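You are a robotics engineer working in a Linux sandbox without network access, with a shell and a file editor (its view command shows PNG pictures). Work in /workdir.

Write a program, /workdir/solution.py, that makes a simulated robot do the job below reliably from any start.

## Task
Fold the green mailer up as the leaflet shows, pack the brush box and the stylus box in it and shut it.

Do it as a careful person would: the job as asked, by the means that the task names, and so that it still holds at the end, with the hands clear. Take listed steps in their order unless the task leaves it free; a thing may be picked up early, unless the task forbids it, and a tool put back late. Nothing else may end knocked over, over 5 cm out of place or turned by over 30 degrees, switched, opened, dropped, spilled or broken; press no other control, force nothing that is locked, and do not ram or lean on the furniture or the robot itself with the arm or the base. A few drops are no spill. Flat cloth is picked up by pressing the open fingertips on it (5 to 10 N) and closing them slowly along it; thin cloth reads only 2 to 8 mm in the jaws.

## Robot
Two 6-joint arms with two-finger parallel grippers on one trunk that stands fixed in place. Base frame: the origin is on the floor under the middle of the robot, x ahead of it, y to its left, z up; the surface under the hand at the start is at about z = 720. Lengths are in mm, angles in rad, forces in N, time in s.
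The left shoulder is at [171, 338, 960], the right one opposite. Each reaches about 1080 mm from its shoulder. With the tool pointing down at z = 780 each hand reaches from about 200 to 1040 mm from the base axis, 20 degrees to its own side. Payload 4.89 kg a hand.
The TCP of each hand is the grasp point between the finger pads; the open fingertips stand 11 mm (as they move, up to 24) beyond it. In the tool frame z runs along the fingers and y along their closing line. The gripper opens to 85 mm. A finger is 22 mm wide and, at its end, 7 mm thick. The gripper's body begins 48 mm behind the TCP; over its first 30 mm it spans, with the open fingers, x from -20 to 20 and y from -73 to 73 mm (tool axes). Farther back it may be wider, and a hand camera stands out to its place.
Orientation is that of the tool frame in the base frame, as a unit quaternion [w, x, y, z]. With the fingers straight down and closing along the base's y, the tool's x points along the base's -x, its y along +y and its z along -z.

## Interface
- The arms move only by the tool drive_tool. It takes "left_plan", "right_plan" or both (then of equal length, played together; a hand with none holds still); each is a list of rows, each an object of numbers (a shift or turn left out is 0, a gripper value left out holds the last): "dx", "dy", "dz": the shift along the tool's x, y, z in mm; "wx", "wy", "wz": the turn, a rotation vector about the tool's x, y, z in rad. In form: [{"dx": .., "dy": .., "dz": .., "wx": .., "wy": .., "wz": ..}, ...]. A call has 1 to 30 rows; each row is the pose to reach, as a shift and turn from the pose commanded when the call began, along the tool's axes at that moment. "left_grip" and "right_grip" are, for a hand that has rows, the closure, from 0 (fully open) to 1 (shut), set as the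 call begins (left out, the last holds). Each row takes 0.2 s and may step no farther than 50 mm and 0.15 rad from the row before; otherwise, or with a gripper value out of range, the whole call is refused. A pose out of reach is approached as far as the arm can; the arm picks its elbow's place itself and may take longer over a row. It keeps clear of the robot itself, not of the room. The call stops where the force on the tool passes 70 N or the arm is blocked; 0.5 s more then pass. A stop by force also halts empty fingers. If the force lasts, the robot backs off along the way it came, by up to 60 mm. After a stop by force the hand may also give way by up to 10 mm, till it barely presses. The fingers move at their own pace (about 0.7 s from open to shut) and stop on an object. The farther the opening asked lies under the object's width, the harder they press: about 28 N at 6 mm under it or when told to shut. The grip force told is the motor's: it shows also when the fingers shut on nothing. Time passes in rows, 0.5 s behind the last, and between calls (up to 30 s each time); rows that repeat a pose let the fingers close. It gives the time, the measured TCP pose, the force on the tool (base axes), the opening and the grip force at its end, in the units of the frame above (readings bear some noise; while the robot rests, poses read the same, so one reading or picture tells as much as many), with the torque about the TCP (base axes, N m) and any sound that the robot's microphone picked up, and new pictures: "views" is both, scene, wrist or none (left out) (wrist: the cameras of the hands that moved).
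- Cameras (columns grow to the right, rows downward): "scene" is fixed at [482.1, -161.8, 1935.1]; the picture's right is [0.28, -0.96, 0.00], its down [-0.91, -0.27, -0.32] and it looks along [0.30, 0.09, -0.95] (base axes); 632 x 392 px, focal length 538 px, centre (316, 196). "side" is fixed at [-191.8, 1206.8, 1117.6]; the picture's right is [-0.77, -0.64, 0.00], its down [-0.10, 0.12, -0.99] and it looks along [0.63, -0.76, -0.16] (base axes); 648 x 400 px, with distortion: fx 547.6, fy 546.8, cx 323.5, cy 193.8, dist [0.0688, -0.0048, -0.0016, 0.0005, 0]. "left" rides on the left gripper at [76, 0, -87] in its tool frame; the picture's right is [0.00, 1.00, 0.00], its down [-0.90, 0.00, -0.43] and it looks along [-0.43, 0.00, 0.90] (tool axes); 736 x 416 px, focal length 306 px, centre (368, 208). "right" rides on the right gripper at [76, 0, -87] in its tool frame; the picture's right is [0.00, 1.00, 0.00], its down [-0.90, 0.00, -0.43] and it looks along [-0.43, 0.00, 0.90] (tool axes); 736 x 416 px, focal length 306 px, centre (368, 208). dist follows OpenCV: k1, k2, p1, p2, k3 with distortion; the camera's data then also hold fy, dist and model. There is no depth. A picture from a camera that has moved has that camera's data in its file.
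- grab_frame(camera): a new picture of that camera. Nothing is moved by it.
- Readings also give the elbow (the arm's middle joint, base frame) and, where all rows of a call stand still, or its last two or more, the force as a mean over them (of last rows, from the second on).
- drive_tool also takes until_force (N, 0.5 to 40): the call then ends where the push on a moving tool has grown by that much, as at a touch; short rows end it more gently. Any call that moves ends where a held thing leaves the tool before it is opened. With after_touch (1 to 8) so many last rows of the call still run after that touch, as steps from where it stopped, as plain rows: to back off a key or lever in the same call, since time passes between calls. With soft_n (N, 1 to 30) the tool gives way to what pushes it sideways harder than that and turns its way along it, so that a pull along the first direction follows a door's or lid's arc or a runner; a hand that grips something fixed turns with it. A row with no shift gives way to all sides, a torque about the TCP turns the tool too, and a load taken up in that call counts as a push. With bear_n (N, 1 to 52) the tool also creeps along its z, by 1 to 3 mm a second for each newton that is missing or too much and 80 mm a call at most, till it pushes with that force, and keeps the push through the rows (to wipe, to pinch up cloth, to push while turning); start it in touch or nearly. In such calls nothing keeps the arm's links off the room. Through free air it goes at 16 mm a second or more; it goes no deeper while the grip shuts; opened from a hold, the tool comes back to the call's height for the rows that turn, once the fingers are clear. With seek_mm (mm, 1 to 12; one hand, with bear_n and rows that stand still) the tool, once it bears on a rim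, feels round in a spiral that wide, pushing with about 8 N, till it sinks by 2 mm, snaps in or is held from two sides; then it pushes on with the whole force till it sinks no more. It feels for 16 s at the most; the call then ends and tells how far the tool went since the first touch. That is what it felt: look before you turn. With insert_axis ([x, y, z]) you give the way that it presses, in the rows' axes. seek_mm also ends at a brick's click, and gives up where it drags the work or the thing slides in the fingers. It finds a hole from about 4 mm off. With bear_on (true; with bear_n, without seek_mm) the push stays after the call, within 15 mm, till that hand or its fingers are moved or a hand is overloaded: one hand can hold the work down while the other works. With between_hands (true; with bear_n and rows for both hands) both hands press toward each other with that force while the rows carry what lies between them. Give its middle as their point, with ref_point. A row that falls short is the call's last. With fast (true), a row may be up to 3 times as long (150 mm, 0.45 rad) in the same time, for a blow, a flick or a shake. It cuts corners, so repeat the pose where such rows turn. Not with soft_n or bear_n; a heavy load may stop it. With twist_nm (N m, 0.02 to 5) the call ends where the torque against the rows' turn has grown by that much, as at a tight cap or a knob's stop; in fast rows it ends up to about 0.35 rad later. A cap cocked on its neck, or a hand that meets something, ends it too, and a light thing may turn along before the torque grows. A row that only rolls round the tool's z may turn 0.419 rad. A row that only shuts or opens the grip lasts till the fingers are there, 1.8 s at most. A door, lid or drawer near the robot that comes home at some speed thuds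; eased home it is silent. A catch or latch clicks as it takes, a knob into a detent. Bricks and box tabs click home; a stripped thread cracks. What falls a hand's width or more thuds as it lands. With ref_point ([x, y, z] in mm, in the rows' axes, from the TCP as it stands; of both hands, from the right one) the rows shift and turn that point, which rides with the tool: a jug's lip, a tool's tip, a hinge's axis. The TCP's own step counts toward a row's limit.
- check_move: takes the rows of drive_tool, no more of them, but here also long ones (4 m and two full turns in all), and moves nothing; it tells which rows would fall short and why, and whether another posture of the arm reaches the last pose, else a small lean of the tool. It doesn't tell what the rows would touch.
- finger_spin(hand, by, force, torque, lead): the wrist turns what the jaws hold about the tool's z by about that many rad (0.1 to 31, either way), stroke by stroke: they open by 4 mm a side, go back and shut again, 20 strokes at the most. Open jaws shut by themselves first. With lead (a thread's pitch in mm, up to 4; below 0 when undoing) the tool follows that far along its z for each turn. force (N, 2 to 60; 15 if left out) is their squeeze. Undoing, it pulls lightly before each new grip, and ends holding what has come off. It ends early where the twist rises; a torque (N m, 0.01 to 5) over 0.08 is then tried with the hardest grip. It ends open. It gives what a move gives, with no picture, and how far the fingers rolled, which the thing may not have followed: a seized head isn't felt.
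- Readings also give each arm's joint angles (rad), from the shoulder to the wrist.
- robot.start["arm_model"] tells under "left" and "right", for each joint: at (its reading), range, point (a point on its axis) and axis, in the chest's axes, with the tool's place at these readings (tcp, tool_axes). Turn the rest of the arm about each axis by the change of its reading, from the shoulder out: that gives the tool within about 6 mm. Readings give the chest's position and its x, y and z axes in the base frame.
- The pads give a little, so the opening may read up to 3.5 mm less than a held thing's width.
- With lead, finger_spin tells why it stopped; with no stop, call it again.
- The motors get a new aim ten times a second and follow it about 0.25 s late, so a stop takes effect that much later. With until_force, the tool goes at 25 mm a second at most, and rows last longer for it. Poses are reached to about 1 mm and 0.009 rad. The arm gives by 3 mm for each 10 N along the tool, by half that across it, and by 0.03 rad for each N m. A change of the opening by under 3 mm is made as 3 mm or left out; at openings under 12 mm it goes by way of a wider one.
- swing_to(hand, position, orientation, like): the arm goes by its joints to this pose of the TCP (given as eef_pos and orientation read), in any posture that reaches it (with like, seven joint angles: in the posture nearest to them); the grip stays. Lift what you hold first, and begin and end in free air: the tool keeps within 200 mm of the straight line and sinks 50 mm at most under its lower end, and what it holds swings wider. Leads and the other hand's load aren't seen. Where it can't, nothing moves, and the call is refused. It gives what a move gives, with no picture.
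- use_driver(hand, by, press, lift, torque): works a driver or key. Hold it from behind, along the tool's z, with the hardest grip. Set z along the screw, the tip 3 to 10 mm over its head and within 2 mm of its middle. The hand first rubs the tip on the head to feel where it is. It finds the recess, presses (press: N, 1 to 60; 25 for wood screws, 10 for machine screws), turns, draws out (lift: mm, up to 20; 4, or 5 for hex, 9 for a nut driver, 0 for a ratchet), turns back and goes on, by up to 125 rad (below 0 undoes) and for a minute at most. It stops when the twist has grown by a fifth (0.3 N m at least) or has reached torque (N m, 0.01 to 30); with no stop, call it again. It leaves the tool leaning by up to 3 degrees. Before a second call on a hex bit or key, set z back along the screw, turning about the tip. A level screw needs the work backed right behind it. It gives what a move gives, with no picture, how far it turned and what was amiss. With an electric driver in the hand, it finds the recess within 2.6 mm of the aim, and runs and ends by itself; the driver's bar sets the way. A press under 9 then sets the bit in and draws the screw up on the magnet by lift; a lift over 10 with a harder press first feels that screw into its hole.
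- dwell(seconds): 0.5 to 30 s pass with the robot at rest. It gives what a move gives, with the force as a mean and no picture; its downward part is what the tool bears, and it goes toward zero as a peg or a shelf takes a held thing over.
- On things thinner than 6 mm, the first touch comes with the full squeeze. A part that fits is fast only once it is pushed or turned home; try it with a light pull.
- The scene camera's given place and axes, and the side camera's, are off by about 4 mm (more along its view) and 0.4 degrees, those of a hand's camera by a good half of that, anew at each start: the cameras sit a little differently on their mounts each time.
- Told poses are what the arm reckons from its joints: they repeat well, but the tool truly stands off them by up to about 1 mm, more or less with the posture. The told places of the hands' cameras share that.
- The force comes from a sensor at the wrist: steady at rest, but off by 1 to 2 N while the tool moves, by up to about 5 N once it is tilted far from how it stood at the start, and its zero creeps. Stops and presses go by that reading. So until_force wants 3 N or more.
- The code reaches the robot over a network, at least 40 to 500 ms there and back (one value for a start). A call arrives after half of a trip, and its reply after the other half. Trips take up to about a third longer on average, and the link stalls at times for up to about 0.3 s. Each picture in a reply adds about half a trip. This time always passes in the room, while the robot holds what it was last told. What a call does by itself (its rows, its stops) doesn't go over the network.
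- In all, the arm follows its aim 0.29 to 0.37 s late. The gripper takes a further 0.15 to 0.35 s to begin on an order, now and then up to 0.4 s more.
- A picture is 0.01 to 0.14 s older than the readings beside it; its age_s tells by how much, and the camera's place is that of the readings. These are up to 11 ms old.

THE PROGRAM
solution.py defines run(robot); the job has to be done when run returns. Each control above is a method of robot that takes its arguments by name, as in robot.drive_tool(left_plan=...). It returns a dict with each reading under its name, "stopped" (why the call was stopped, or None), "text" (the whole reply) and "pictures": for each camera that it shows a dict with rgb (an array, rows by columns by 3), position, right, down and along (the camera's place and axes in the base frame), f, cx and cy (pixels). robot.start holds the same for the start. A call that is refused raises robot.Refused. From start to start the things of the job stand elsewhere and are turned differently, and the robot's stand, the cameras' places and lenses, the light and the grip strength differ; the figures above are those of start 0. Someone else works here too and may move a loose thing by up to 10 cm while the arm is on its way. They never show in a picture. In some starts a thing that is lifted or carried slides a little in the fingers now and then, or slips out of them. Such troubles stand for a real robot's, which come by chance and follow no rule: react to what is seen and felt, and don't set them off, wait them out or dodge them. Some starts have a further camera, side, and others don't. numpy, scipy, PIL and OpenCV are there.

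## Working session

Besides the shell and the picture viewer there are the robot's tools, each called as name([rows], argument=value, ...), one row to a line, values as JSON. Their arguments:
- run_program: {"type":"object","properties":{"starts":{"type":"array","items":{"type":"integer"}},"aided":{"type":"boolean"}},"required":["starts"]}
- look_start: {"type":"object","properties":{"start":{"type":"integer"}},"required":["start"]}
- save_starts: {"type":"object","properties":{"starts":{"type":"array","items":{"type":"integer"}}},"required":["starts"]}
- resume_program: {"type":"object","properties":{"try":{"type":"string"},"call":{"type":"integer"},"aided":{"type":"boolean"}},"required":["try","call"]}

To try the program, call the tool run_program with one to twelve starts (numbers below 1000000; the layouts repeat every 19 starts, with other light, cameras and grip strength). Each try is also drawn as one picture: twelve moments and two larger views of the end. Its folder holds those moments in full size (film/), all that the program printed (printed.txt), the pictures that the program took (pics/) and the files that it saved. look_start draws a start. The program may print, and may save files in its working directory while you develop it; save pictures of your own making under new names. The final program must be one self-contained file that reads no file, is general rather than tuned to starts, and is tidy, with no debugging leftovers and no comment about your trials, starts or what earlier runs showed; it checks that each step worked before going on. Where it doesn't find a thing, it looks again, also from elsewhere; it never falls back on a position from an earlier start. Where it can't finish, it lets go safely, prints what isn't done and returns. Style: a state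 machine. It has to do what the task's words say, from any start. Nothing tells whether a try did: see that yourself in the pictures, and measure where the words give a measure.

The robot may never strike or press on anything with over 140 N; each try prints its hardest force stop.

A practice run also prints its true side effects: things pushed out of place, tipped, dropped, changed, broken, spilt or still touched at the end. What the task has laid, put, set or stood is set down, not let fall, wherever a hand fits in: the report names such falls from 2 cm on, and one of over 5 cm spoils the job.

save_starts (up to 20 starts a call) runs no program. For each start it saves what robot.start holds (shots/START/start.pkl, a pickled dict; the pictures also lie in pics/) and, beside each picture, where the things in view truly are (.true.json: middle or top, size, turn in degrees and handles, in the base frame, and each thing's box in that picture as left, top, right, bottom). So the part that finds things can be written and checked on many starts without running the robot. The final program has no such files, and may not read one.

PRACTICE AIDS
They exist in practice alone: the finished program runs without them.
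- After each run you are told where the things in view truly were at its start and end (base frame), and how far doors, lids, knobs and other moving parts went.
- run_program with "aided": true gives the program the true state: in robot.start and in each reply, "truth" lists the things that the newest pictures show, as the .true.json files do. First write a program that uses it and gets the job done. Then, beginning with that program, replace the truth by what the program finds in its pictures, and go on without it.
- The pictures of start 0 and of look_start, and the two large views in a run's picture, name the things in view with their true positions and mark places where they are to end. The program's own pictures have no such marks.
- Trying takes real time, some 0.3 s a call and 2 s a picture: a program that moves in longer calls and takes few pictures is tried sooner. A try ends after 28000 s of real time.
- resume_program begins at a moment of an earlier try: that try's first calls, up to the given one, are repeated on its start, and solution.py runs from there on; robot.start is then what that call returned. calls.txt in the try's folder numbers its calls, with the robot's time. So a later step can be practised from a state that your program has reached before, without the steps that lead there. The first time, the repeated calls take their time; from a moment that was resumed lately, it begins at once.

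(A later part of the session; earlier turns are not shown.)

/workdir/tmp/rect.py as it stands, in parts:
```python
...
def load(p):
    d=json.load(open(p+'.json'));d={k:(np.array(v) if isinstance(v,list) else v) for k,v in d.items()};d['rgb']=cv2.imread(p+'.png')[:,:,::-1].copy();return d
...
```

```bash
cd /workdir/dev; cat fold.py st7.py dbg.py e4.py dry.py
```

```text
    # ------------------------------------------------------------ folding

    def go(self, **ways):
        """travel(), with poses in the mailer's frame."""
        return self.travel(**self.framed(ways))

    def work(self, **ways):
        """move(), with poses in the mailer's frame."""
        return self.move(**self.framed(ways))

    def framed(self, ways):
        return {k: list(self.floor(k) @ np.reshape(v, (-1, 4, 4))) if k in HANDS else v for k, v in ways.items()}

    def local(self, hand):
        return np.linalg.inv(self.floor(hand)) @ self.aim[hand]

    def press(self, hand, t, newtons=25.0):
        """Sets the fingertips down at a touching pose and bears on it with that force."""
        self.work(**{hand: raised(t, 6)}, rest=2)
        idle = self.force(hand)[2]
        self.work(**{hand: [t, pressed(t, newtons)]}, step=5, rest=2)
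        for _ in range(3):
            missing = newtons - (self.force(hand)[2] - idle)
            if abs(missing) < 0.25 * newtons:
                return
            self.move(**{hand: pressed(self.aim[hand], min(missing, 12.0))}, step=5, rest=2)
        raise Trouble("the %s hand finds nothing firm to hold down" % hand)

    def enter(self, **ways):
        """Comes down from above on the first of each hand's poses."""
        return self.go(**{k: [overhead(v[0])] + v if k in HANDS else v for k, v in ways.items()})

    def leave(self, **ways):
        """Goes by each hand's poses, then straight up, and looks at the mailer."""
        self.go(**{k: v + [overhead((v or [self.local(k)])[-1]), look_pose(k)] if k in HANDS else v for k, v in ways.items()}, rest=2, views="wrist")
        self.look(*(h for h in HANDS if h in ways))

    def look(self, *hands):
        free = dict(x=3.0, y=3.0, yaw=1.5)
        free.update({n: 4.0 for n in PANELS if n in self.box})
        self.box, self.tally = fit(self.views(*hands), self.box, free, (10, 7, 5, 3, 2, 2))
        dev_look(self, hands)

    def hold_down(self, hand, t, newtons=25.0, gap=0.0):
        self.enter(**{hand: [raised(t, 20)], hand + "_grip": closure(gap)})
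        self.press(hand, t, newtons)

    def grip_front(self, hand):
        t = wall_grip(hand)
        self.enter(**{hand: [t @ shift(z=-50), t], hand + "_grip": closure(30)}, rest=1)
        self.work(**{hand: t, hand + "_grip": 1}, rest=6)
        self.work(**{hand: pressed(t, 8)}, rest=1)
        sh(self, "grip", [hand])

    def free_front(self, hand):
        t = wall_grip(hand)
        self.work(**{hand: t, hand + "_grip": closure(30)}, rest=4)
        return [t @ shift(z=-50)]

    def lift_edge(self, hand, way):
        """Pushes on a flat panel's edge till it has a hold by friction, then follows the way up."""
        inward = -way[0][:3, 0]
        self.enter(**{hand: [shift(*(-10 * inward + 8 * UP)) @ way[0], shift(*(-7 * inward)) @ way[0]], hand + "_grip": 1}, rest=2)
        idle, depth = self.force(hand), 2.5
        for _ in range(5):
            self.work(**{hand: shift(*(depth * inward)) @ way[0]}, step=4, rest=2)
            push = (idle - self.force(hand)) @ self.floor()[:3, :3] @ inward
            print("edge", round(depth, 1), round(push, 1))
            if push > 6.5:
                break
            depth += min(0.4 * (9 - push), 2.5)
        else:
            raise Trouble("the edge of the card was not felt")
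        depths = np.interp([tip_of(t)[2] for t in way], (15, 45), (depth, depth - 0.4 * push))
        way = [shift(*(d * inward)) @ t for d, t in zip(depths, way)]
        self.work(**{hand: way[1:]}, step=14, rest=1)

    def bend(self, hand, push, angle, seconds=8.0):
        """Folds a panel far over, holds it so that the crease sets, and lets it come back."""
        self.work(**{hand: [push(a) for a in angle]}, step=15, rest=1)
        self.last = self.robot.dwell(seconds=seconds)
        dev_peek(self, hand)

    def lift_back(self):
        hold = standing(BACK_X, -24, CARD, stance(0, 48, -90))
        self.hold_down("right", hold)
        self.lift_edge("left", lid_lift())
        self.bend("left", lambda a: wall_push("back", a), sweep(75, 110, 12))
        self.box.update(back=110 * self.keep, lid=8.0, tuck=1.0)
        self.work(left=[wall_push("back", a) for a in (100, 80, 60)] + [behind("back")])
        self.leave(left=[], right=[raised(hold, 30)])

    def lift_front(self):
        hold = standing(FRONT_X, 0, CARD, stance(180, 20, 185))
        self.hold_down("left", hold)
        self.lift_edge("right", front_lift())
        self.bend("right", lambda a: wall_push("front", a, FRONT_X), sweep(60, 90), 2)
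        self.box.update(front=80 * self.keep)
        self.work(right=[wall_push("front", a, FRONT_X) for a in (70, 50)] + [behind("front", FRONT_X)])
        self.leave(left=[hold @ shift(z=-60)], right=[])

    def set_wall(self, name, angle):
        self.enter(left=[behind(name)], left_grip=1)
        self.bend("left", lambda a: wall_push(name, a), sweep(45 if name == "front" else 55, angle, 12))
        self.box[name] = angle * self.keep
        self.work(left=[wall_push(name, a) for a in sweep(angle, 70, 15)[1:]] + [behind(name)])
        self.leave(left=[])

    def set_ear(self, side, wall, angle):
        name = "%s %s ear" % (side, wall)
        start = self.box.get(name, 0.0) - 20

        def push(a):
            return ear_push(side, wall, self.box, a)
        self.enter(**{side: [aside(side, push(start)), push(start)], side + "_grip": 1})
        self.bend(side, push, sweep(start, angle, 12))
        self.work(**{side: [push(a) for a in sweep(angle, 65, 15)[1:]]}, step=20)
        self.box[name] = angle * self.keep
        self.leave(**{side: [aside(side, push(65))]})

    def lift_side(self, side):
        way = flap_lift(side)
        self.lift_edge(side, way)
        self.last = self.robot.dwell(seconds=4)
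        dev_peek(self, side)
        self.box.update(side_angles(side, 88 * self.keep, 5.0, 5.0))
        self.work(**{side: [way[-3], way[-5], shift(SIDES[side] * 85) @ way[-5]]})
        self.leave(**{side: []})

    def roll_side(self, side):
        way = roll_over(side)
        self.enter(**{side: way[:1], side + "_grip": closure(ROLL_GAP)})
        for t in way[1:]:
            self.work(**{side: t}, step=12, rest=1); dev_peek(self, side)
        for gap, height in ((40, 24), (30, 18), (21, 15), (14, 14), (9.5, 14)):
            self.work(**{side: wall_pinch(side, gap, height), side + "_grip": closure(gap if gap > 10 else 5)}, rest=4); dev_peek(self, side)
        self.work(**{side: wall_pinch(side, 9.5, 14), side + "_grip": closure(30)}, rest=4); dev_peek(self, side)
        self.box.update(side_angles(side, 90.0, 90.0, 90.0))
        self.leave(**{side: [wall_pinch(side, 9.5, 75)]})
import pickle as _pk
TNAME = {"front": "front wall", "back": "back wall", "lid": "lid", "tuck": "tuck flap"}
for _s in HANDS:
    TNAME.update({_s + " front ear": _s + " front ear", _s + " back ear": _s + " back ear", _s + " outer": _s + " outer wall", _s + " top": _s + " wall top", _s + " inner": _s + " inner wall", _s + " wing": _s + " lid wing"})
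TRUST = True
def true_state(r, old):
    T = truth_of(r); st = {}
    for n, t in TNAME.items():
        if "green mailer " + t in T: st[n] = T["green mailer " + t]["now"]
    if "green mailer" in T:
        m = T["green mailer"]; A = [(0, 0)]; B = [m["centre"][:2]]; P = panel_poses({**old, **st})
        for n, t in TNAME.items():
            if n in st and " ear" not in n and "wing" not in n:
                A.append(apply(P[n], (*PANELS[n][1], MID))[:2]); B.append(T["green mailer " + t]["pivot"][:2])
        A, B = np.array(A, float), np.array(B, float); a, b = A - A.mean(0), B - B.mean(0)
        yaw = math.degrees(math.atan2((a[:, 0] * b[:, 1] - a[:, 1] * b[:, 0]).sum(), (a * b).sum())) if len(A) > 3 else m["yaw"]
        c = B.mean(0) - turn(UP, yaw)[:2, :2] @ A.mean(0)
        st.update(x=c[0], y=c[1], yaw=yaw)
    return st
def dev_look(g, hands):
    st = true_state(g.last, g.box)
    if not st: return
    _pk.dump((g.views(*hands), dict(g.box), st), open("look_%04d.pkl" % g.last["time_s"], "wb"))
    print(f"[{g.last['time_s']:.0f}] look {agreement(g.tally):.2f}", " ".join(f"{SHORT.get(TNAME.get(k), k)}={v:.1f}({g.box.get(k, 0) - v:+.1f})" for k, v in st.items() if k in g.box or abs(v) > 1.5))
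    if TRUST: g.box.update({k: v for k, v in st.items() if k in g.box and k in TNAME})
def dev_peek(g, hand):
    txt = g.last["text"]
    r = g.robot.grab_frame(camera="scene")
    sh(g, "", [hand]); print("      ", tstr(r))
def resumed7(robot):
    g = Job(robot, robot.start['arm_model'])
    g.box = {'x': 685.49, 'y': -16.23, 'z': 719.33, 'yaw': -53.33}
    for c, e in (('left', (-1.07,1.48,0.99,0.006,-0.236,0.129)), ('right', (0.92,-2.56,-1.48,-0.09,-0.132,-0.063))):
        g.box.update({(c, i): v for i, v in enumerate(e)})
    g.level = {'left': 719.78, 'right': 718.88}
    return g
def sh(g, tag, hands=HANDS):
    show(g, tag, hands, g.floor())
np.set_printoptions(precision=1, suppress=True, linewidth=200)
SHORT = {"front wall": "F", "back wall": "B", "left front ear": "lfe", "right front ear": "rfe", "left back ear": "lbe", "right back ear": "rbe", "left outer wall": "lo", "right outer wall": "ro", "left wall top": "lt", "right wall top": "rt", "left inner wall": "li", "right inner wall": "ri", "lid": "lid", "tuck flap": "tuck", "left lid wing": "lw", "right lid wing": "rw"}
def truth_of(r):
    t = r.get("truth") or []
    if isinstance(t, dict): t = t.get("things", [])
    return {x["name"]: x for x in t}
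def tstr(r):
    T = truth_of(r); s = ""
    if "green mailer" in T: m = T["green mailer"]; s += f"M{[round(x) for x in m['centre']]} yaw{m['yaw']:.0f} t{m['tilt']} "
    return s + " ".join(f"{v}={T['green mailer '+k]['now']:.0f}" for k, v in SHORT.items() if "green mailer " + k in T and abs(T['green mailer '+k]['now']) > 0.7)
def true_M(r):
    m = truth_of(r)["green mailer"]
    return shift(m["centre"][0], m["centre"][1], 720) @ turn(UP, m["yaw"])
def show(g, tag, hands=HANDS, M=None, tip=24):
    s = f"[{g.last['time_s']:.0f}] {tag}:"
    Mi = np.eye(4) if M is None else np.linalg.inv(M)
    for h in hands:
        s += f" {h[0].upper()} p{apply(Mi @ g.measured(h), [0,0,tip])} f{Mi[:3,:3] @ g.force(h)} g{g.gap(h):.1f}"
    if g.last.get("stopped"): s += " STOP " + str(g.last["stopped"])[:60]
    for l in g.last["text"].split("\n"):
        if any(w in l for w in ("reach", "sound", "click", "thud", "heard", "short")): s += " | " + l[:150]
    if g.last.get("pictures"): s += "\n      " + tstr(g.last)
    print(s)
def tip(p, z=(0,0,-1), x=(-1,0,0), d=24):
    A = axes_of(z, x)
    return pose(np.asarray(p, float) - d * A[:, 2], A)
CAM = pose((76,0,-87), axes_of([-0.4315,0,0.9021],[-0.9021,0,-0.4315]))
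def campose(c, target, down):
    return pose(c, axes_of(np.array(target,float)-c, down)) @ np.linalg.inv(CAM)
def lean(deg, az):
    a, t = math.radians(az), math.radians(deg)
    return np.array([-math.sin(t)*math.cos(a), -math.sin(t)*math.sin(a), -math.cos(t)])
def run(robot):
    g = resumed7(robot)
    g.leave(left=[], right=[])
    g.lift_back()
    g.lift_front()
    g.hold_down('right', flap_hold('right'), 35, FLAP_GAP)
    g.set_wall('back', 152)
    g.set_wall('front', 156)
    g.leave(right=[raised(flap_hold('right'), 20)])
    if not hasattr(robot, 'arms'): return
    g.grip_front('left')
    g.set_ear('right', 'back', 158)
    g.set_ear('right', 'front', 158)
    g.leave(left=g.free_front('left'))
    g.grip_front('right')
    g.set_ear('left', 'back', 158)
    g.set_ear('left', 'front', 158)
    g.lift_side('left')
    g.roll_side('left')
    g.leave(right=g.free_front('right'))
    g.grip_front('left')
    g.lift_side('right')
    g.roll_side('right')
    g.leave(left=g.free_front('left'))
# kinematic dry run of solution.py: catches code errors, row limits, unreachable rows and near misses in travel()
import sys,pickle,io,contextlib
exec(open('/workdir/solution.py').read())
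exec(open('/workdir/dev/fake.py').read())
R=Rotation
S=pickle.load(open(f'/workdir/shots/{os.environ.get("ST",7) if "os" in globals() else 7}/start.pkl','rb'))
err=lambda *a:sys.stderr.write(' '.join(map(str,a))+'\n')
def fit(views,state,free,reaches=None):return dict(state),{n:(10,10) for n in PANELS}
CUR=[None,None]
_tr=Job.travel
def _travel(s,*a,**k):
    import traceback
    CUR[:]=s,[f.lineno for f in traceback.extract_stack() if f.name not in('go','_travel','<module>')][-1]
    try:return _tr(s,*a,**k)
    finally:CUR[0]=None
Job.travel=_travel
class Dry:
    class Refused(Exception):pass
    def __init__(s):
        s.start=S;s.r=dict(S);s.t=0;s.n=0
        s.arms=ARMS
        s.q={h:np.array(S[h+'_joint angles']) for h in s.arms}
        s.T={h:pose(S[h+'_eef_pos'],R.from_quat(np.roll(S[h+'_orientation'],-1)).as_matrix()) for h in s.arms}
        for h in s.T:s.r[h+'_finger_gap']=0.
    def out(s,**k):
        r=dict(s.r,time_s=s.t,stopped=None,text='',pictures={});r.update(k)
        for h,T in s.T.items():
            r[h+'_eef_pos']=list(T[:3,3]);r[h+'_orientation']=list(np.roll(R.from_matrix(T[:3,:3]).as_quat(),1));r[h+'_joint angles']=list(s.q[h])
            low=apply(T,gripper_parts(r[h+'_finger_gap'])[0])[:,2].min()
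            r[h+'_wrist_force']=[0,0,max(0,722-low)*2.7]
            if -2<low-719.5<0:r[h+'_wrist_force']=T[:3,0]*(s.n*4.)
        return r
    def drive_tool(s,**k):
        s.n+=1;n=0;log={}
        for h in s.T:
            rows=k.get(h+'_plan')
            if not rows:continue
            assert 1<=len(rows)<=30 and n in(0,len(rows));n=len(rows);a=s.T[h];p=a;bad=0;log[h]=[]
            if h+'_grip' in k:assert 0<=k[h+'_grip']<=1;s.r[h+'_finger_gap']=85*(1-k[h+'_grip'])
            for w in rows:
                b=a@pose([w.get(x,0) for x in('dx','dy','dz')],R.from_rotvec([w.get(x,0) for x in('wx','wy','wz')]).as_matrix())
                assert np.linalg.norm(b[:3,3]-p[:3,3])<=50 and np.linalg.norm(rotvec(p,b))<=.15
                q=s.arms[h].inverse(b,s.q[h]);p=b;log[h].append(b)
                if q is None:bad+=1
                else:s.q[h]=q
            if bad:err(f'call {s.n} {h}: {bad}/{n} rows out of reach, end {p[:3,3].round()} q {s.q[h].round(1)}')
            s.T[h]=p
        if CUR[0]:
            g=CUR[0];Mi=np.linalg.inv(g.floor());worst={}
            for i in range(n):
                P={h:Mi@(log[h][i] if h in log else s.T[h]) for h in s.T};gp={h:s.r[h+'_finger_gap'] for h in s.T}
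                for h in log:
                    for nm,(d,part) in clear(P[h],gp[h],g.box,5).items():
                        if nm not in('table','floor') or d<-1.5:worst[h,nm]=min(worst.get((h,nm),(99,)),(round(d),part,i))
                if np.linalg.norm(P['left'][:3,3]-P['right'][:3,3])<330:
                    d,part=hh(P['left'],gp['left'],P['right'],gp['right'])
                    if d<20:worst['HH']=min(worst.get('HH',(99,)),(round(d),part,i))
            if worst:err(f'call {s.n} line {CUR[1]} rows {n}:',worst)
        s.t+=.2*n+.9
        return s.out(stopped='touch' if 'until_force' in k else None)
    def grab_frame(s,camera):return s.out(pictures={camera:S['pictures'][camera]})
    def dwell(s,seconds):s.t+=seconds;return s.out()
d=Dry()
with contextlib.redirect_stdout(sys.stdout if len(sys.argv)>1 else io.StringIO()):run(d)
print('dry ok',d.n,'calls',round(d.t),'s')
```

```bash
cd /workdir; ls; ls runs | tail -20; ls tmp | head -50; cat dev/fake.py dev/ld.py dev/e5.py dev/e3.py; ls shots/7 shots/7/pics
```

```text
__pycache__
dev
pics
runs
shots
solution.py
start0
tmp
002_start0
003_start7
004_start7
005_start7
006_start7
007_start7
008_start7
009_start3
009_start7
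010_start7
011_start7
012_start7
013_start7
014_start7
015_start7
016_start7
017_start7
a.png
b.png
base0.py
bp.py
c.png
col.py
edge.py
m.py
m2.py
ov0.png
ov1.png
ov2.png
ov3.png
r2.py
rect.py
t1.py
t2.py
t3.py
t4.py
# kinematic stand-in for the robot: records every row, checks reach and clearances
import pickle,sys
from scipy.spatial import ConvexHull,cKDTree
_pts={}
def gripper_points(gap):
    k=round(gap)
    if k not in _pts:
        P=[];N=[]
        for i,part in enumerate(gripper_parts(gap)):
            H=ConvexHull(part);sp=2.5 if i<10 and i%5<3 else 6
            for a,b,c in part[H.simplices]:
                n=int(max(np.linalg.norm(a-b),np.linalg.norm(a-c),np.linalg.norm(b-c))/sp)+1
                u,v=np.meshgrid(np.arange(n+1)/n,np.arange(n+1)/n);m=u+v<=1+1e-9
                q=a+u[m,None]*(b-a)+v[m,None]*(c-a);P.append(q);N+=[i]*len(q)
        P=np.vstack(P);_,ix=np.unique(np.round(P/2),axis=0,return_index=True);_pts[k]=(P[ix],np.array(N)[ix])
    return _pts[k]
PART=['pad','back','foll','link','inlink']*2+['palm','body','wrist','block','cam','brk']
PD=[cv2.distanceTransform((~m).astype('u1'),cv2.DIST_L2,5)/2 for m in PANEL_MASKS]
def clear(T,gap,angles,lim=8):
    """T in the mailer frame; returns {panel:(distance,part)}"""
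    P,N=gripper_points(gap);P=apply(T,P);out={}
    i=P[:,2].argmin()
    if P[i,2]<lim:out['table']=(P[i,2],PART[N[i]])
    for (n,t),D in zip(panel_poses(angles).items(),PD):
        q=(P-t[:3,3])@t[:3,:3];c=np.clip(q[:,:2]*2+600.5,0,1199).astype(int)
        d=np.hypot(D[c[:,1],c[:,0]],np.maximum(abs(q[:,2]-MID)-MID,0));i=d.argmin()
        if d[i]<lim:
            parts=sorted({PART[j] for j in N[d<max(d[i]+0.5,1.5)]});out[n]=(d[i],'+'.join(parts))
    return out
def hh(Ta,ga,Tb,gb):
    A,NA=gripper_points(ga);B,NB=gripper_points(gb);d,j=cKDTree(apply(Tb,B)).query(apply(Ta,A[::2]));i=d.argmin();return d[i],PART[NA[::2][i]]+'/'+PART[NB[j[i]]]
S0=pickle.load(open('/workdir/shots/7/start.pkl','rb'))
ARMS={h:Arm(S0['arm_model'][h],np.array(S0['chest position'])) for h in HANDS}
WORK=shift(*WORK_PLACE,720)@turn(UP,WORK_YAW)
def ik(h,T):
    q=np.array(S0[h+'_joint angles']);a=ARMS[h].forward(q)[0];prev=a
    for w in passage(h,a,WORK@T):
        for s in(.5,1):
            q2=ARMS[h].inverse(blend(prev,w,s),q)
            if q2 is not None:q=q2
        prev=w
    return q2
def report(tag,angles,L=None,R=None,gl=0,gr=0,lim=8):
    s=tag+':'
    for h,T,g in(('left',L,gl),('right',R,gr)):
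        if T is None:continue
        q=ik(h,T);s+=f" {h[0].upper()}["+('NOIK' if q is None else f"e{q[3]:.2f} w{q[4]:.1f} {q[5]:.1f} {q[6]:.1f}")+'] '+' '.join(f"{n}:{d:.0f}({p})" for n,(d,p) in clear(T,g,angles,lim).items())
    if L is not None and R is not None:s+=' HH %.0f %s'%hh(L,gl,R,gr)
    print(s)
def draw(angles,hands,az,el,size=330,scale=0.9,c=(0,20,90),tag=''):
    v=heading(az)*math.cos(math.radians(el))+UP*math.sin(math.radians(el));r=heading(az+90);u=np.cross(v,r)
    polys=[]
    for n,t in panel_poses(angles).items():
        polys.append((apply(t,outline(n)),np.array([60,160,60])*(0.5+0.5*abs(t[:3,2]@unit([.3,.5,.8])))))
    for (T,g),col in zip(hands,((200,120,60),(60,120,200))):
        if T is None:continue
        for part in gripper_parts(g):
            H=ConvexHull(part)
            for s,e in zip(H.simplices,H.equations):polys.append((apply(T,part[s]),np.array(col)*(0.5+0.5*abs(T[:3,:3]@e[:3]@unit([.3,.5,.8])))))
    im=np.full((size,size,3),235,'u1');Z=np.full((size,size),-1e9);gx,gy=np.meshgrid(np.arange(size),np.arange(size))
    for P,col in polys:
        P=P-c;q=np.c_[size/2+scale*P@r,size/2-scale*P@u];m=np.zeros((size,size),'u1');cv2.fillPoly(m,[np.round(q).astype('i4')],1);m=m>0
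        if not m.any():continue
        k=np.linalg.lstsq(np.c_[q,np.ones(len(q))],P@v,rcond=None)[0];z=np.clip(k[0]*gx[m]+k[1]*gy[m]+k[2],(P@v).min(),(P@v).max());w=z>Z[m]
        iy,ix=gy[m][w],gx[m][w];Z[iy,ix]=z[w];im[iy,ix]=col
    cv2.putText(im,tag,(3,14),0,.5,(0,0,0));return im
def sheet(ims,cols,f='/workdir/tmp/a.png'):
    ims=list(ims)
    while len(ims)%cols:ims.append(ims[0]*0)
    cv2.imwrite(f,np.vstack([np.hstack(ims[i:i+cols]) for i in range(0,len(ims),cols)]))
import os
exec(''.join(open(f'/workdir/dev/{n}.py').read() for n in('core','model','see','arm','hand','paths','job','fold','dbg','fake')))
def run(robot):
    g = resumed7(robot); g.box.update(x=684.7, y=-15.3, yaw=-52.8)
    sh(g, 'start')
    way = front_lift(); inward = -way[0][:3, 0]
    w0 = shift(*(2.5 * inward)) @ way[0]
    g.work(right=w0, step=4, rest=2); dev_peek(g, 'right')
    for dz in (1, 2, 3, 4.5, 7):
        g.work(right=raised(w0, dz), rest=2); dev_peek(g, 'right')
    g.work(right=shift(y=-20) @ raised(w0, 20))
    g.go(right=[overhead(g.local('right')), look_pose('right')])
    hold = standing(FRONT_X, 0, CARD, stance(180, 20, 185))
    g.sync('left')
    g.go(left=[raised(hold, 40), overhead(hold), look_pose('left')])
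    for t in (overhead(behind('front')), behind('front')):
        g.go(left=t); sh(g, 'L', ['left']); print(g.last['text'][:300])
def run(robot):
    g = Job(robot, robot.start["arm_model"])
    v = g.views("scene")
    _, g.box = search_blank(v, TABLE)
    g.fit_blank(v)
    while not g.shift_blank(): pass
    g.calibrate()
    print(g.level)
shots/7:
pics
start.pkl

shots/7/pics:
000_left.json
000_left.png
000_left.true.json
000_right.json
000_right.png
000_right.true.json
000_scene.json
000_scene.png
000_scene.true.json
000_side.json
000_side.png
000_side.true.json
```

View /workdir/start0/pics/000_scene.png

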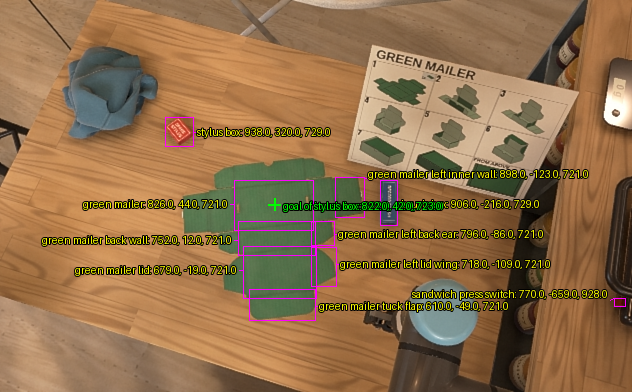

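```bash
cd /workdir; python3 -c "
import json
d=json.load(open('shots/7/pics/000_scene.true.json'))
d=d if isinstance(d,list) else d.get('things',d)
for t in d: print(json.dumps(t)[:420])
"; ls runs/015_start7 runs/015_start7/film; tail -30 runs/015_start7/printed.txt | cut -c1-220
```

```text
{"name": "green mailer", "centre": [826.0, -2.0, 721.0], "size": [176.0, 103.0, 3.0], "yaw": 91.0, "tilt": 0, "foot_top_z": [720.0, 723.0], "box": [271, 204, 354, 266]}
{"name": "brush box", "centre": [947.0, -244.0, 729.0], "size": [105.0, 36.0, 18.0], "yaw": 63.0, "tilt": 0, "foot_top_z": [720.0, 738.0], "box": [366, 152, 408, 172]}
{"name": "green mailer inside", "top": [822.0, -2.0, 723.0], "size": [132.0, 76.0], "yaw": 91.0}
{"name": "stylus box", "centre": [931.0, 276.0, 729.0], "size": [55.0, 42.0, 18.0], "yaw": -68.0, "tilt": 0, "foot_top_z": [720.0, 738.0], "box": [174, 214, 204, 243]}
{"name": "green mailer left lid wing", "centre": [667.0, -102.0, 721.0], "handles": [[657.0, -122.0, 721.0]], "moves": "turns", "axis": [-1.0, -0.01, 0.0], "pivot": [669.0, -81.0, 721.0], "now": 0.0, "shut_open": [90.0, 0.0], "box": [359, 266, 390, 303]}
{"name": "green mailer left inner wall", "centre": [828.0, -183.0, 721.0], "handles": [[828.0, -204.0, 721.0]], "moves": "turns", "axis": [-1.0, -0.01, 0.0], "pivot": [827.0, -155.0, 721.0], "now": -0.0, "shut_open": [90.0, 0.0], "box": [364, 192, 399, 232]}
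{"name": "green mailer left back ear", "centre": [748.0, -110.0, 721.0], "handles": [[752.0, -127.0, 721.0]], "moves": "turns", "axis": [-1.0, -0.01, 0.0], "pivot": [745.0, -88.0, 721.0], "now": 0.0, "shut_open": [90.0, 0.0], "box": [353, 238, 377, 264]}
{"name": "green mailer left wall top", "centre": [827.0, -152.0, 721.0], "moves": "turns", "axis": [-1.0, -0.01, 0.0], "pivot": [827.0, -148.0, 721.0], "now": -0.0, "shut_open": [90.0, 0.0], "box": [361, 197, 378, 233]}
{"name": "green mailer left outer wall", "centre": [827.0, -119.0, 721.0], "moves": "turns", "axis": [-1.0, -0.01, 0.0], "pivot": [827.0, -90.0, 721.0], "now": -0.0, "shut_open": [90.0, 0.0], "box": [339, 197, 377, 242]}
{"name": "green mailer right lid wing", "centre": [665.0, 94.0, 721.0], "handles": [[654.0, 114.0, 721.0]], "moves": "turns", "axis": [1.0, 0.01, 0.0], "pivot": [667.0, 73.0, 721.0], "now": 0.0, "shut_open": [90.0, 0.0], "box": [281, 288, 308, 327]}
{"name": "green mailer right inner wall", "centre": [823.0, 180.0, 721.0], "handles": [[823.0, 200.0, 721.0]], "moves": "turns", "axis": [1.0, 0.01, 0.0], "pivot": [824.0, 151.0, 721.0], "now": -0.0, "shut_open": [90.0, 0.0], "box": [223, 236, 256, 280]}
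{"name": "green mailer lid", "centre": [666.0, -4.0, 721.0], "moves": "turns", "axis": [-0.01, 1.0, 0.0], "pivot": [716.0, -3.0, 721.0], "now": -0.0, "shut_open": [90.0, 0.0], "box": [295, 266, 374, 330]}
{"name": "green mailer right back ear", "centre": [745.0, 105.0, 721.0], "handles": [[749.0, 122.0, 721.0]], "moves": "turns", "axis": [1.0, 0.01, 0.0], "pivot": [743.0, 82.0, 721.0], "now": 0.0, "shut_open": [90.0, 0.0], "box": [266, 266, 292, 290]}
{"name": "green mailer tuck flap", "centre": [591.0, -5.0, 721.0], "handles": [[573.0, -5.0, 721.0]], "moves": "turns", "axis": [-0.01, 1.0, 0.0], "pivot": [617.0, -4.0, 721.0], "now": -0.0, "shut_open": [90.0, 0.0], "box": [312, 307, 378, 349]}
{"name": "green mailer right wall top", "centre": [824.0, 148.0, 721.0], "moves": "turns", "axis": [1.0, 0.01, 0.0], "pivot": [824.0, 145.0, 721.0], "now": -0.0, "shut_open": [90.0, 0.0], "box": [245, 235, 259, 273]}
{"name": "green mailer back wall", "centre": [745.0, -3.0, 721.0], "moves": "turns", "axis": [-0.01, 1.0, 0.0], "pivot": [774.0, -2.0, 721.0], "now": -0.0, "shut_open": [90.0, 0.0], "box": [284, 242, 361, 289]}
runs/015_start7:
calls.txt
film
film.png
look_0053.pkl
look_0092.pkl
look_0118.pkl
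look_0152.pkl
look_0173.pkl
look_0175.pkl
look_0207.pkl
look_0231.pkl
look_0235.pkl
look_0266.pkl
look_0290.pkl
pics
printed.txt
solution.py

runs/015_start7/film:
00_47s.png
01_66s.png
02_84s.png
03_105s.png
04_118s.png
05_144s.png
06_152s.png
07_179s.png
08_212s.png
09_238s.png
10_275s.png
11_301s.png
[224] : R p[ 54.6 -77.5  15.7] f[ 0.1 -0.  -0.3] g0.0
       M[657, -40, 721] yaw-41 t0 B=6 lid=89 tuck=-1 rw=-18
[231] look 0.50 F=0.7(-0.3) B=6.4(-2.1) lid=89.0(+1.0) tuck=-1.1(+1.7) lw=-18.2(+18.2) rw=-18.2(+18.2) x=657.0(+0.8) y=-39.8(-2.3) yaw=-40.9(-0.4)
[236] look 0.60 F=0.7(+0.3) B=6.4(+0.0) lid=89.0(+0.5) tuck=-1.1(+0.1) lw=-18.2(+18.2) rfe=0.0(+90.3) rbe=-0.3(+90.8) rw=-18.2(+18.2) x=657.1(+0.4) y=-40.0(+2.3) yaw=-40.8(-0.3)
[242] grip: R p[ 33.3 -51.9  28.2] f[ 0.2 -1.  -0.7] g0.0
[260] : L p[-19.1  92.6 243.7] f[-0.  -0.7  0.7] g0.0
       M[657, -40, 721] yaw-41 t0 B=6 lid=89 tuck=-1 rw=-18
[267] look 0.82 F=0.7(-1.0) B=6.4(-0.0) lid=89.0(+0.7) tuck=-1.1(+0.2) rfe=0.0(+0.0) rbe=-0.3(-1.1) rw=-18.2(+18.2) x=657.1(-0.7) y=-39.9(+2.5) yaw=-40.8(-1.0)
[284] : L p[-58.7 -43.2 249.9] f[-0.7  0.6  0.3] g0.0
       M[657, -40, 721] yaw-41 t0 B=6 lid=89 tuck=-1 rw=-18
[290] look 0.82 F=0.7(-0.7) B=6.4(-0.6) lid=89.0(+0.0) tuck=-1.1(+0.0) lfe=0.1(+90.8) rfe=0.0(+0.0) rbe=-0.3(-1.0) rw=-18.2(+18.2) x=657.1(-0.7) y=-39.9(+2.7) yaw=-40.8(-1.1)
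edge 2.5 0.3
edge 5.0 0.2
edge 7.5 0.1
edge 10.0 0.4
edge 12.5 0.1
Traceback (most recent call last):
  File "solution.py", line 983, in run
    g.lift_side('left')
    ~~~~~~~~~~~^^^^^^^^
  File "solution.py", line 879, in lift_side
    self.lift_edge(side, way)
    ~~~~~~~~~~~~~~^^^^^^^^^^^
  File "solution.py", line 829, in lift_edge
    raise Trouble("the edge of the card was not felt")
<run_path>.Trouble: the edge of the card was not felt
```

```bash
cd /workdir; cut -c1-250 runs/017_start7/printed.txt; echo; head -32 runs/015_start7/printed.txt | cut -c1-220; sed -n 14,60p runs/015_start7/calls.txt | cut -c1-150
```

```text
[104] start: L p[27.3  0.9  6.8] f[-4.9 -0.7 18.8] g0.0 R p[  28.5 -120.2   -0. ] f[ 1.8 -7.4  3.8] g0.0
[106] : R p[  28.5 -118.9   -0.3] f[ 1.  -9.8  6.8] g0.0
       M[687, -15, 721] yaw-53 t0 B=6 lid=84 tuck=-1 rw=-1
[108] : R p[  28.5 -118.9   -0.3] f[ 3.1 -9.9  4.7] g0.0
       M[687, -15, 721] yaw-53 t0 B=6 lid=84 tuck=-1 rw=-1
[109] : R p[  28.5 -118.9   -0.2] f[ 3.2 -9.2  2.4] g0.0
       M[687, -15, 721] yaw-53 t0 B=6 lid=84 tuck=-1 rw=-1
[110] : R p[  28.5 -118.8   -0.2] f[ 2.4 -6.  -0.7] g0.0
       M[687, -15, 721] yaw-53 t0 B=6 lid=84 tuck=-1 rw=-1
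[112] : R p[  28.6 -118.8    0.9] f[ 1.8 -5.4 -0.9] g0.0
       M[687, -15, 721] yaw-53 t0 F=1 B=6 lid=84 tuck=-1 rw=-1
[113] : R p[  28.4 -119.     3.6] f[ 2.  -5.2 -1.1] g0.0
       M[687, -15, 721] yaw-53 t0 F=4 B=6 lid=84 tuck=-1 rw=-1
[124] L: L p[ -19.9 -139.1  237.2] f[ 0.9 -1.4  0. ] g0.0
time_s: 123.9
left_eef_pos: [550.9, -91.8, 976.2]
left_orientation: [0.284, -0.302, 0.905, 0.095]
left_wrist_force: [-0.6, -1.6, 0.0]
left_moment: [0.15, -0.03, 0.08]
left_finger_gap: 0.0
left_grip_force: 23.6
left_joint angles: [0.812, 0.576, 0.0, 1.386, 2.039, 2.175, 1.431]
left_elbow: [213.9, 246
[126] L: L p[ -21.  -141.6   13.1] f[ 1.2 -1.8  0.7] g0.0
time_s: 125.6
left_eef_pos: [548.5, -92.6, 752.2]
left_orientation: [0.281, -0.305, 0.905, 0.099]
left_wrist_force: [-0.7, -2.0, 0.7]
left_moment: [0.16, -0.02, 0.11]
left_finger_gap: 0.0
left_grip_force: 23.2
left_joint angles: [0.813, 0.88, 0.0, 1.508, 2.452, 2.171, 1.443]
left_elbow: [280.0, 177.

[54] look 0.57 x=685.3(-0.1) y=-15.3(-0.6) yaw=-52.9(-0.6)
edge 2.5 7.8
[84] : L p[-21.   51.8  46. ] f[-3.2 17.4 18.2] g0.0
       M[685, -16, 721] yaw-53 t0 B=24 lid=142 tuck=-7 lw=-15 rw=-15
[92] look 0.29 lid=84.1(-75.4) tuck=-1.1(+2.0) x=698.1(-13.4) y=-5.7(-9.6) yaw=-52.8(+0.0)
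edge 2.5 6.6
[112] : R p[ 28.3 -62.6  41.5] f[ 1.1  0.1 -1.6] g0.0
       M[686, -16, 721] yaw-53 t0 B=6 lid=84 tuck=-1 rw=-1
[118] look 0.16 lid=83.8(+8.5) tuck=-1.1(+2.1) x=696.1(-14.3) y=-6.0(-11.5) yaw=-52.8(+0.2)
[144] : L p[-21.1  27.8  30.8] f[-8.4 13.2 17.9] g0.0
       M[659, -39, 721] yaw-42 t0 B=16 lid=149 tuck=-1 lw=-40 rw=-40
[152] look 0.16 F=0.7(+28.9) B=6.4(+85.2) lid=89.1(-5.2) tuck=-1.1(+1.4) lw=-18.2(+18.2) rw=-18.2(+18.2) x=657.8(+20.6) y=-40.9(+17.9) yaw=-40.8(-10.6)
[167] : L p[ -5.5   2.9 244. ] f[ 0.6 -1.3  0.3] g0.0
       M[658, -41, 722] yaw-41 t0 B=6 lid=89 tuck=-1 lw=-18 rw=-18
[174] look 0.12 F=0.7(+91.4) B=6.4(+0.0) lid=89.1(+0.0) tuck=-1.1(+0.0) rw=-18.2(+18.2) x=657.9(+20.1) y=-40.7(+18.1) yaw=-40.8(-10.6)
[175] look 0.61 F=0.7(+8.1) B=6.4(+2.9) lid=89.0(+0.3) tuck=-1.1(+0.0) lw=-18.2(+18.2) rw=-18.2(+18.2) x=657.1(+0.3) y=-39.9(+1.8) yaw=-40.8(-1.1)
[182] grip: L p[-30.3 -23.7 258.6] f[-1.5  0.6  0.5] g0.0
[200] : R p[56.4 64.4 21. ] f[ 0.9 -0.9 -1.9] g0.0
       M[657, -40, 721] yaw-41 t0 B=6 lid=89 tuck=-1 lw=-18 rw=-18
[207] look 0.56 F=0.7(+0.2) B=6.4(-2.2) lid=89.0(+1.2) tuck=-1.1(+1.7) lw=-18.2(+18.2) rw=-18.2(+18.2) x=657.0(+1.1) y=-39.8(-2.5) yaw=-40.9(-0.3)
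[224] : R p[ 54.6 -77.5  15.7] f[ 0.1 -0.  -0.3] g0.0
       M[657, -40, 721] yaw-41 t0 B=6 lid=89 tuck=-1 rw=-18
[231] look 0.50 F=0.7(-0.3) B=6.4(-2.1) lid=89.0(+1.0) tuck=-1.1(+1.7) lw=-18.2(+18.2) rw=-18.2(+18.2) x=657.0(+0.8) y=-39.8(-2.3) yaw=-40.9(-0.4)
[236] look 0.60 F=0.7(+0.3) B=6.4(+0.0) lid=89.0(+0.5) tuck=-1.1(+0.1) lw=-18.2(+18.2) rfe=0.0(+90.3) rbe=-0.3(+90.8) rw=-18.2(+18.2) x=657.1(+0.4) y=-40.0(+2.3) yaw=-40.8(-0.3)
[242] grip: R p[ 33.3 -51.9  28.2] f[ 0.2 -1.  -0.7] g0.0
[260] : L p[-19.1  92.6 243.7] f[-0.  -0.7  0.7] g0.0
       M[657, -40, 721] yaw-41 t0 B=6 lid=89 tuck=-1 rw=-18
[267] look 0.82 F=0.7(-1.0) B=6.4(-0.0) lid=89.0(+0.7) tuck=-1.1(+0.2) rfe=0.0(+0.0) rbe=-0.3(-1.1) rw=-18.2(+18.2) x=657.1(-0.7) y=-39.9(+2.5) yaw=-40.8(-1.0)
[284] : L p[-58.7 -43.2 249.9] f[-0.7  0.6  0.3] g0.0
       M[657, -40, 721] yaw-41 t0 B=6 lid=89 tuck=-1 rw=-18
[290] look 0.82 F=0.7(-0.7) B=6.4(-0.6) lid=89.0(+0.0) tuck=-1.1(+0.0) lfe=0.1(+90.8) rfe=0.0(+0.0) rbe=-0.3(-1.0) rw=-18.2(+18.2) x=657.1(-0.7) y=-39.9(+2.7) yaw=-40.8(-1.1)
edge 2.5 0.3
14 43.6 s drive_tool
15 46.9 s drive_tool
16 50.1 s drive_tool
17 53.6 s drive_tool
18 56.9 s drive_tool
19 58.2 s drive_tool
20 60.1 s drive_tool
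21 65.7 s drive_tool
22 67.4 s drive_tool
23 73.5 s drive_tool
24 75.5 s drive_tool
25 84.0 s dwell
26 84.1 s grab_frame
27 86.1 s drive_tool
28 92.2 s drive_tool
29 95.0 s drive_tool
30 96.3 s drive_tool
31 98.2 s drive_tool
32 102.7 s drive_tool
33 104.5 s drive_tool
34 107.3 s drive_tool
35 109.2 s drive_tool
36 111.8 s dwell
37 111.9 s grab_frame
38 113.5 s drive_tool
39 118.2 s drive_tool
40 121.0 s drive_tool
41 122.3 s drive_tool
42 124.4 s drive_tool
43 125.7 s drive_tool
44 130.8 s drive_tool
45 135.5 s drive_tool
46 144.1 s dwell
47 144.2 s grab_frame
48 147.6 s drive_tool
49 152.2 s drive_tool
50 154.6 s drive_tool
51 158.3 s drive_tool
52 166.9 s dwell
53 167.0 s grab_frame
54 169.8 s drive_tool
55 173.9 s drive_tool
56 175.1 s drive_tool
57 178.8 s drive_tool
58 181.3 s drive_tool
59 182.4 s drive_tool
60 187.2 s drive_tool
```

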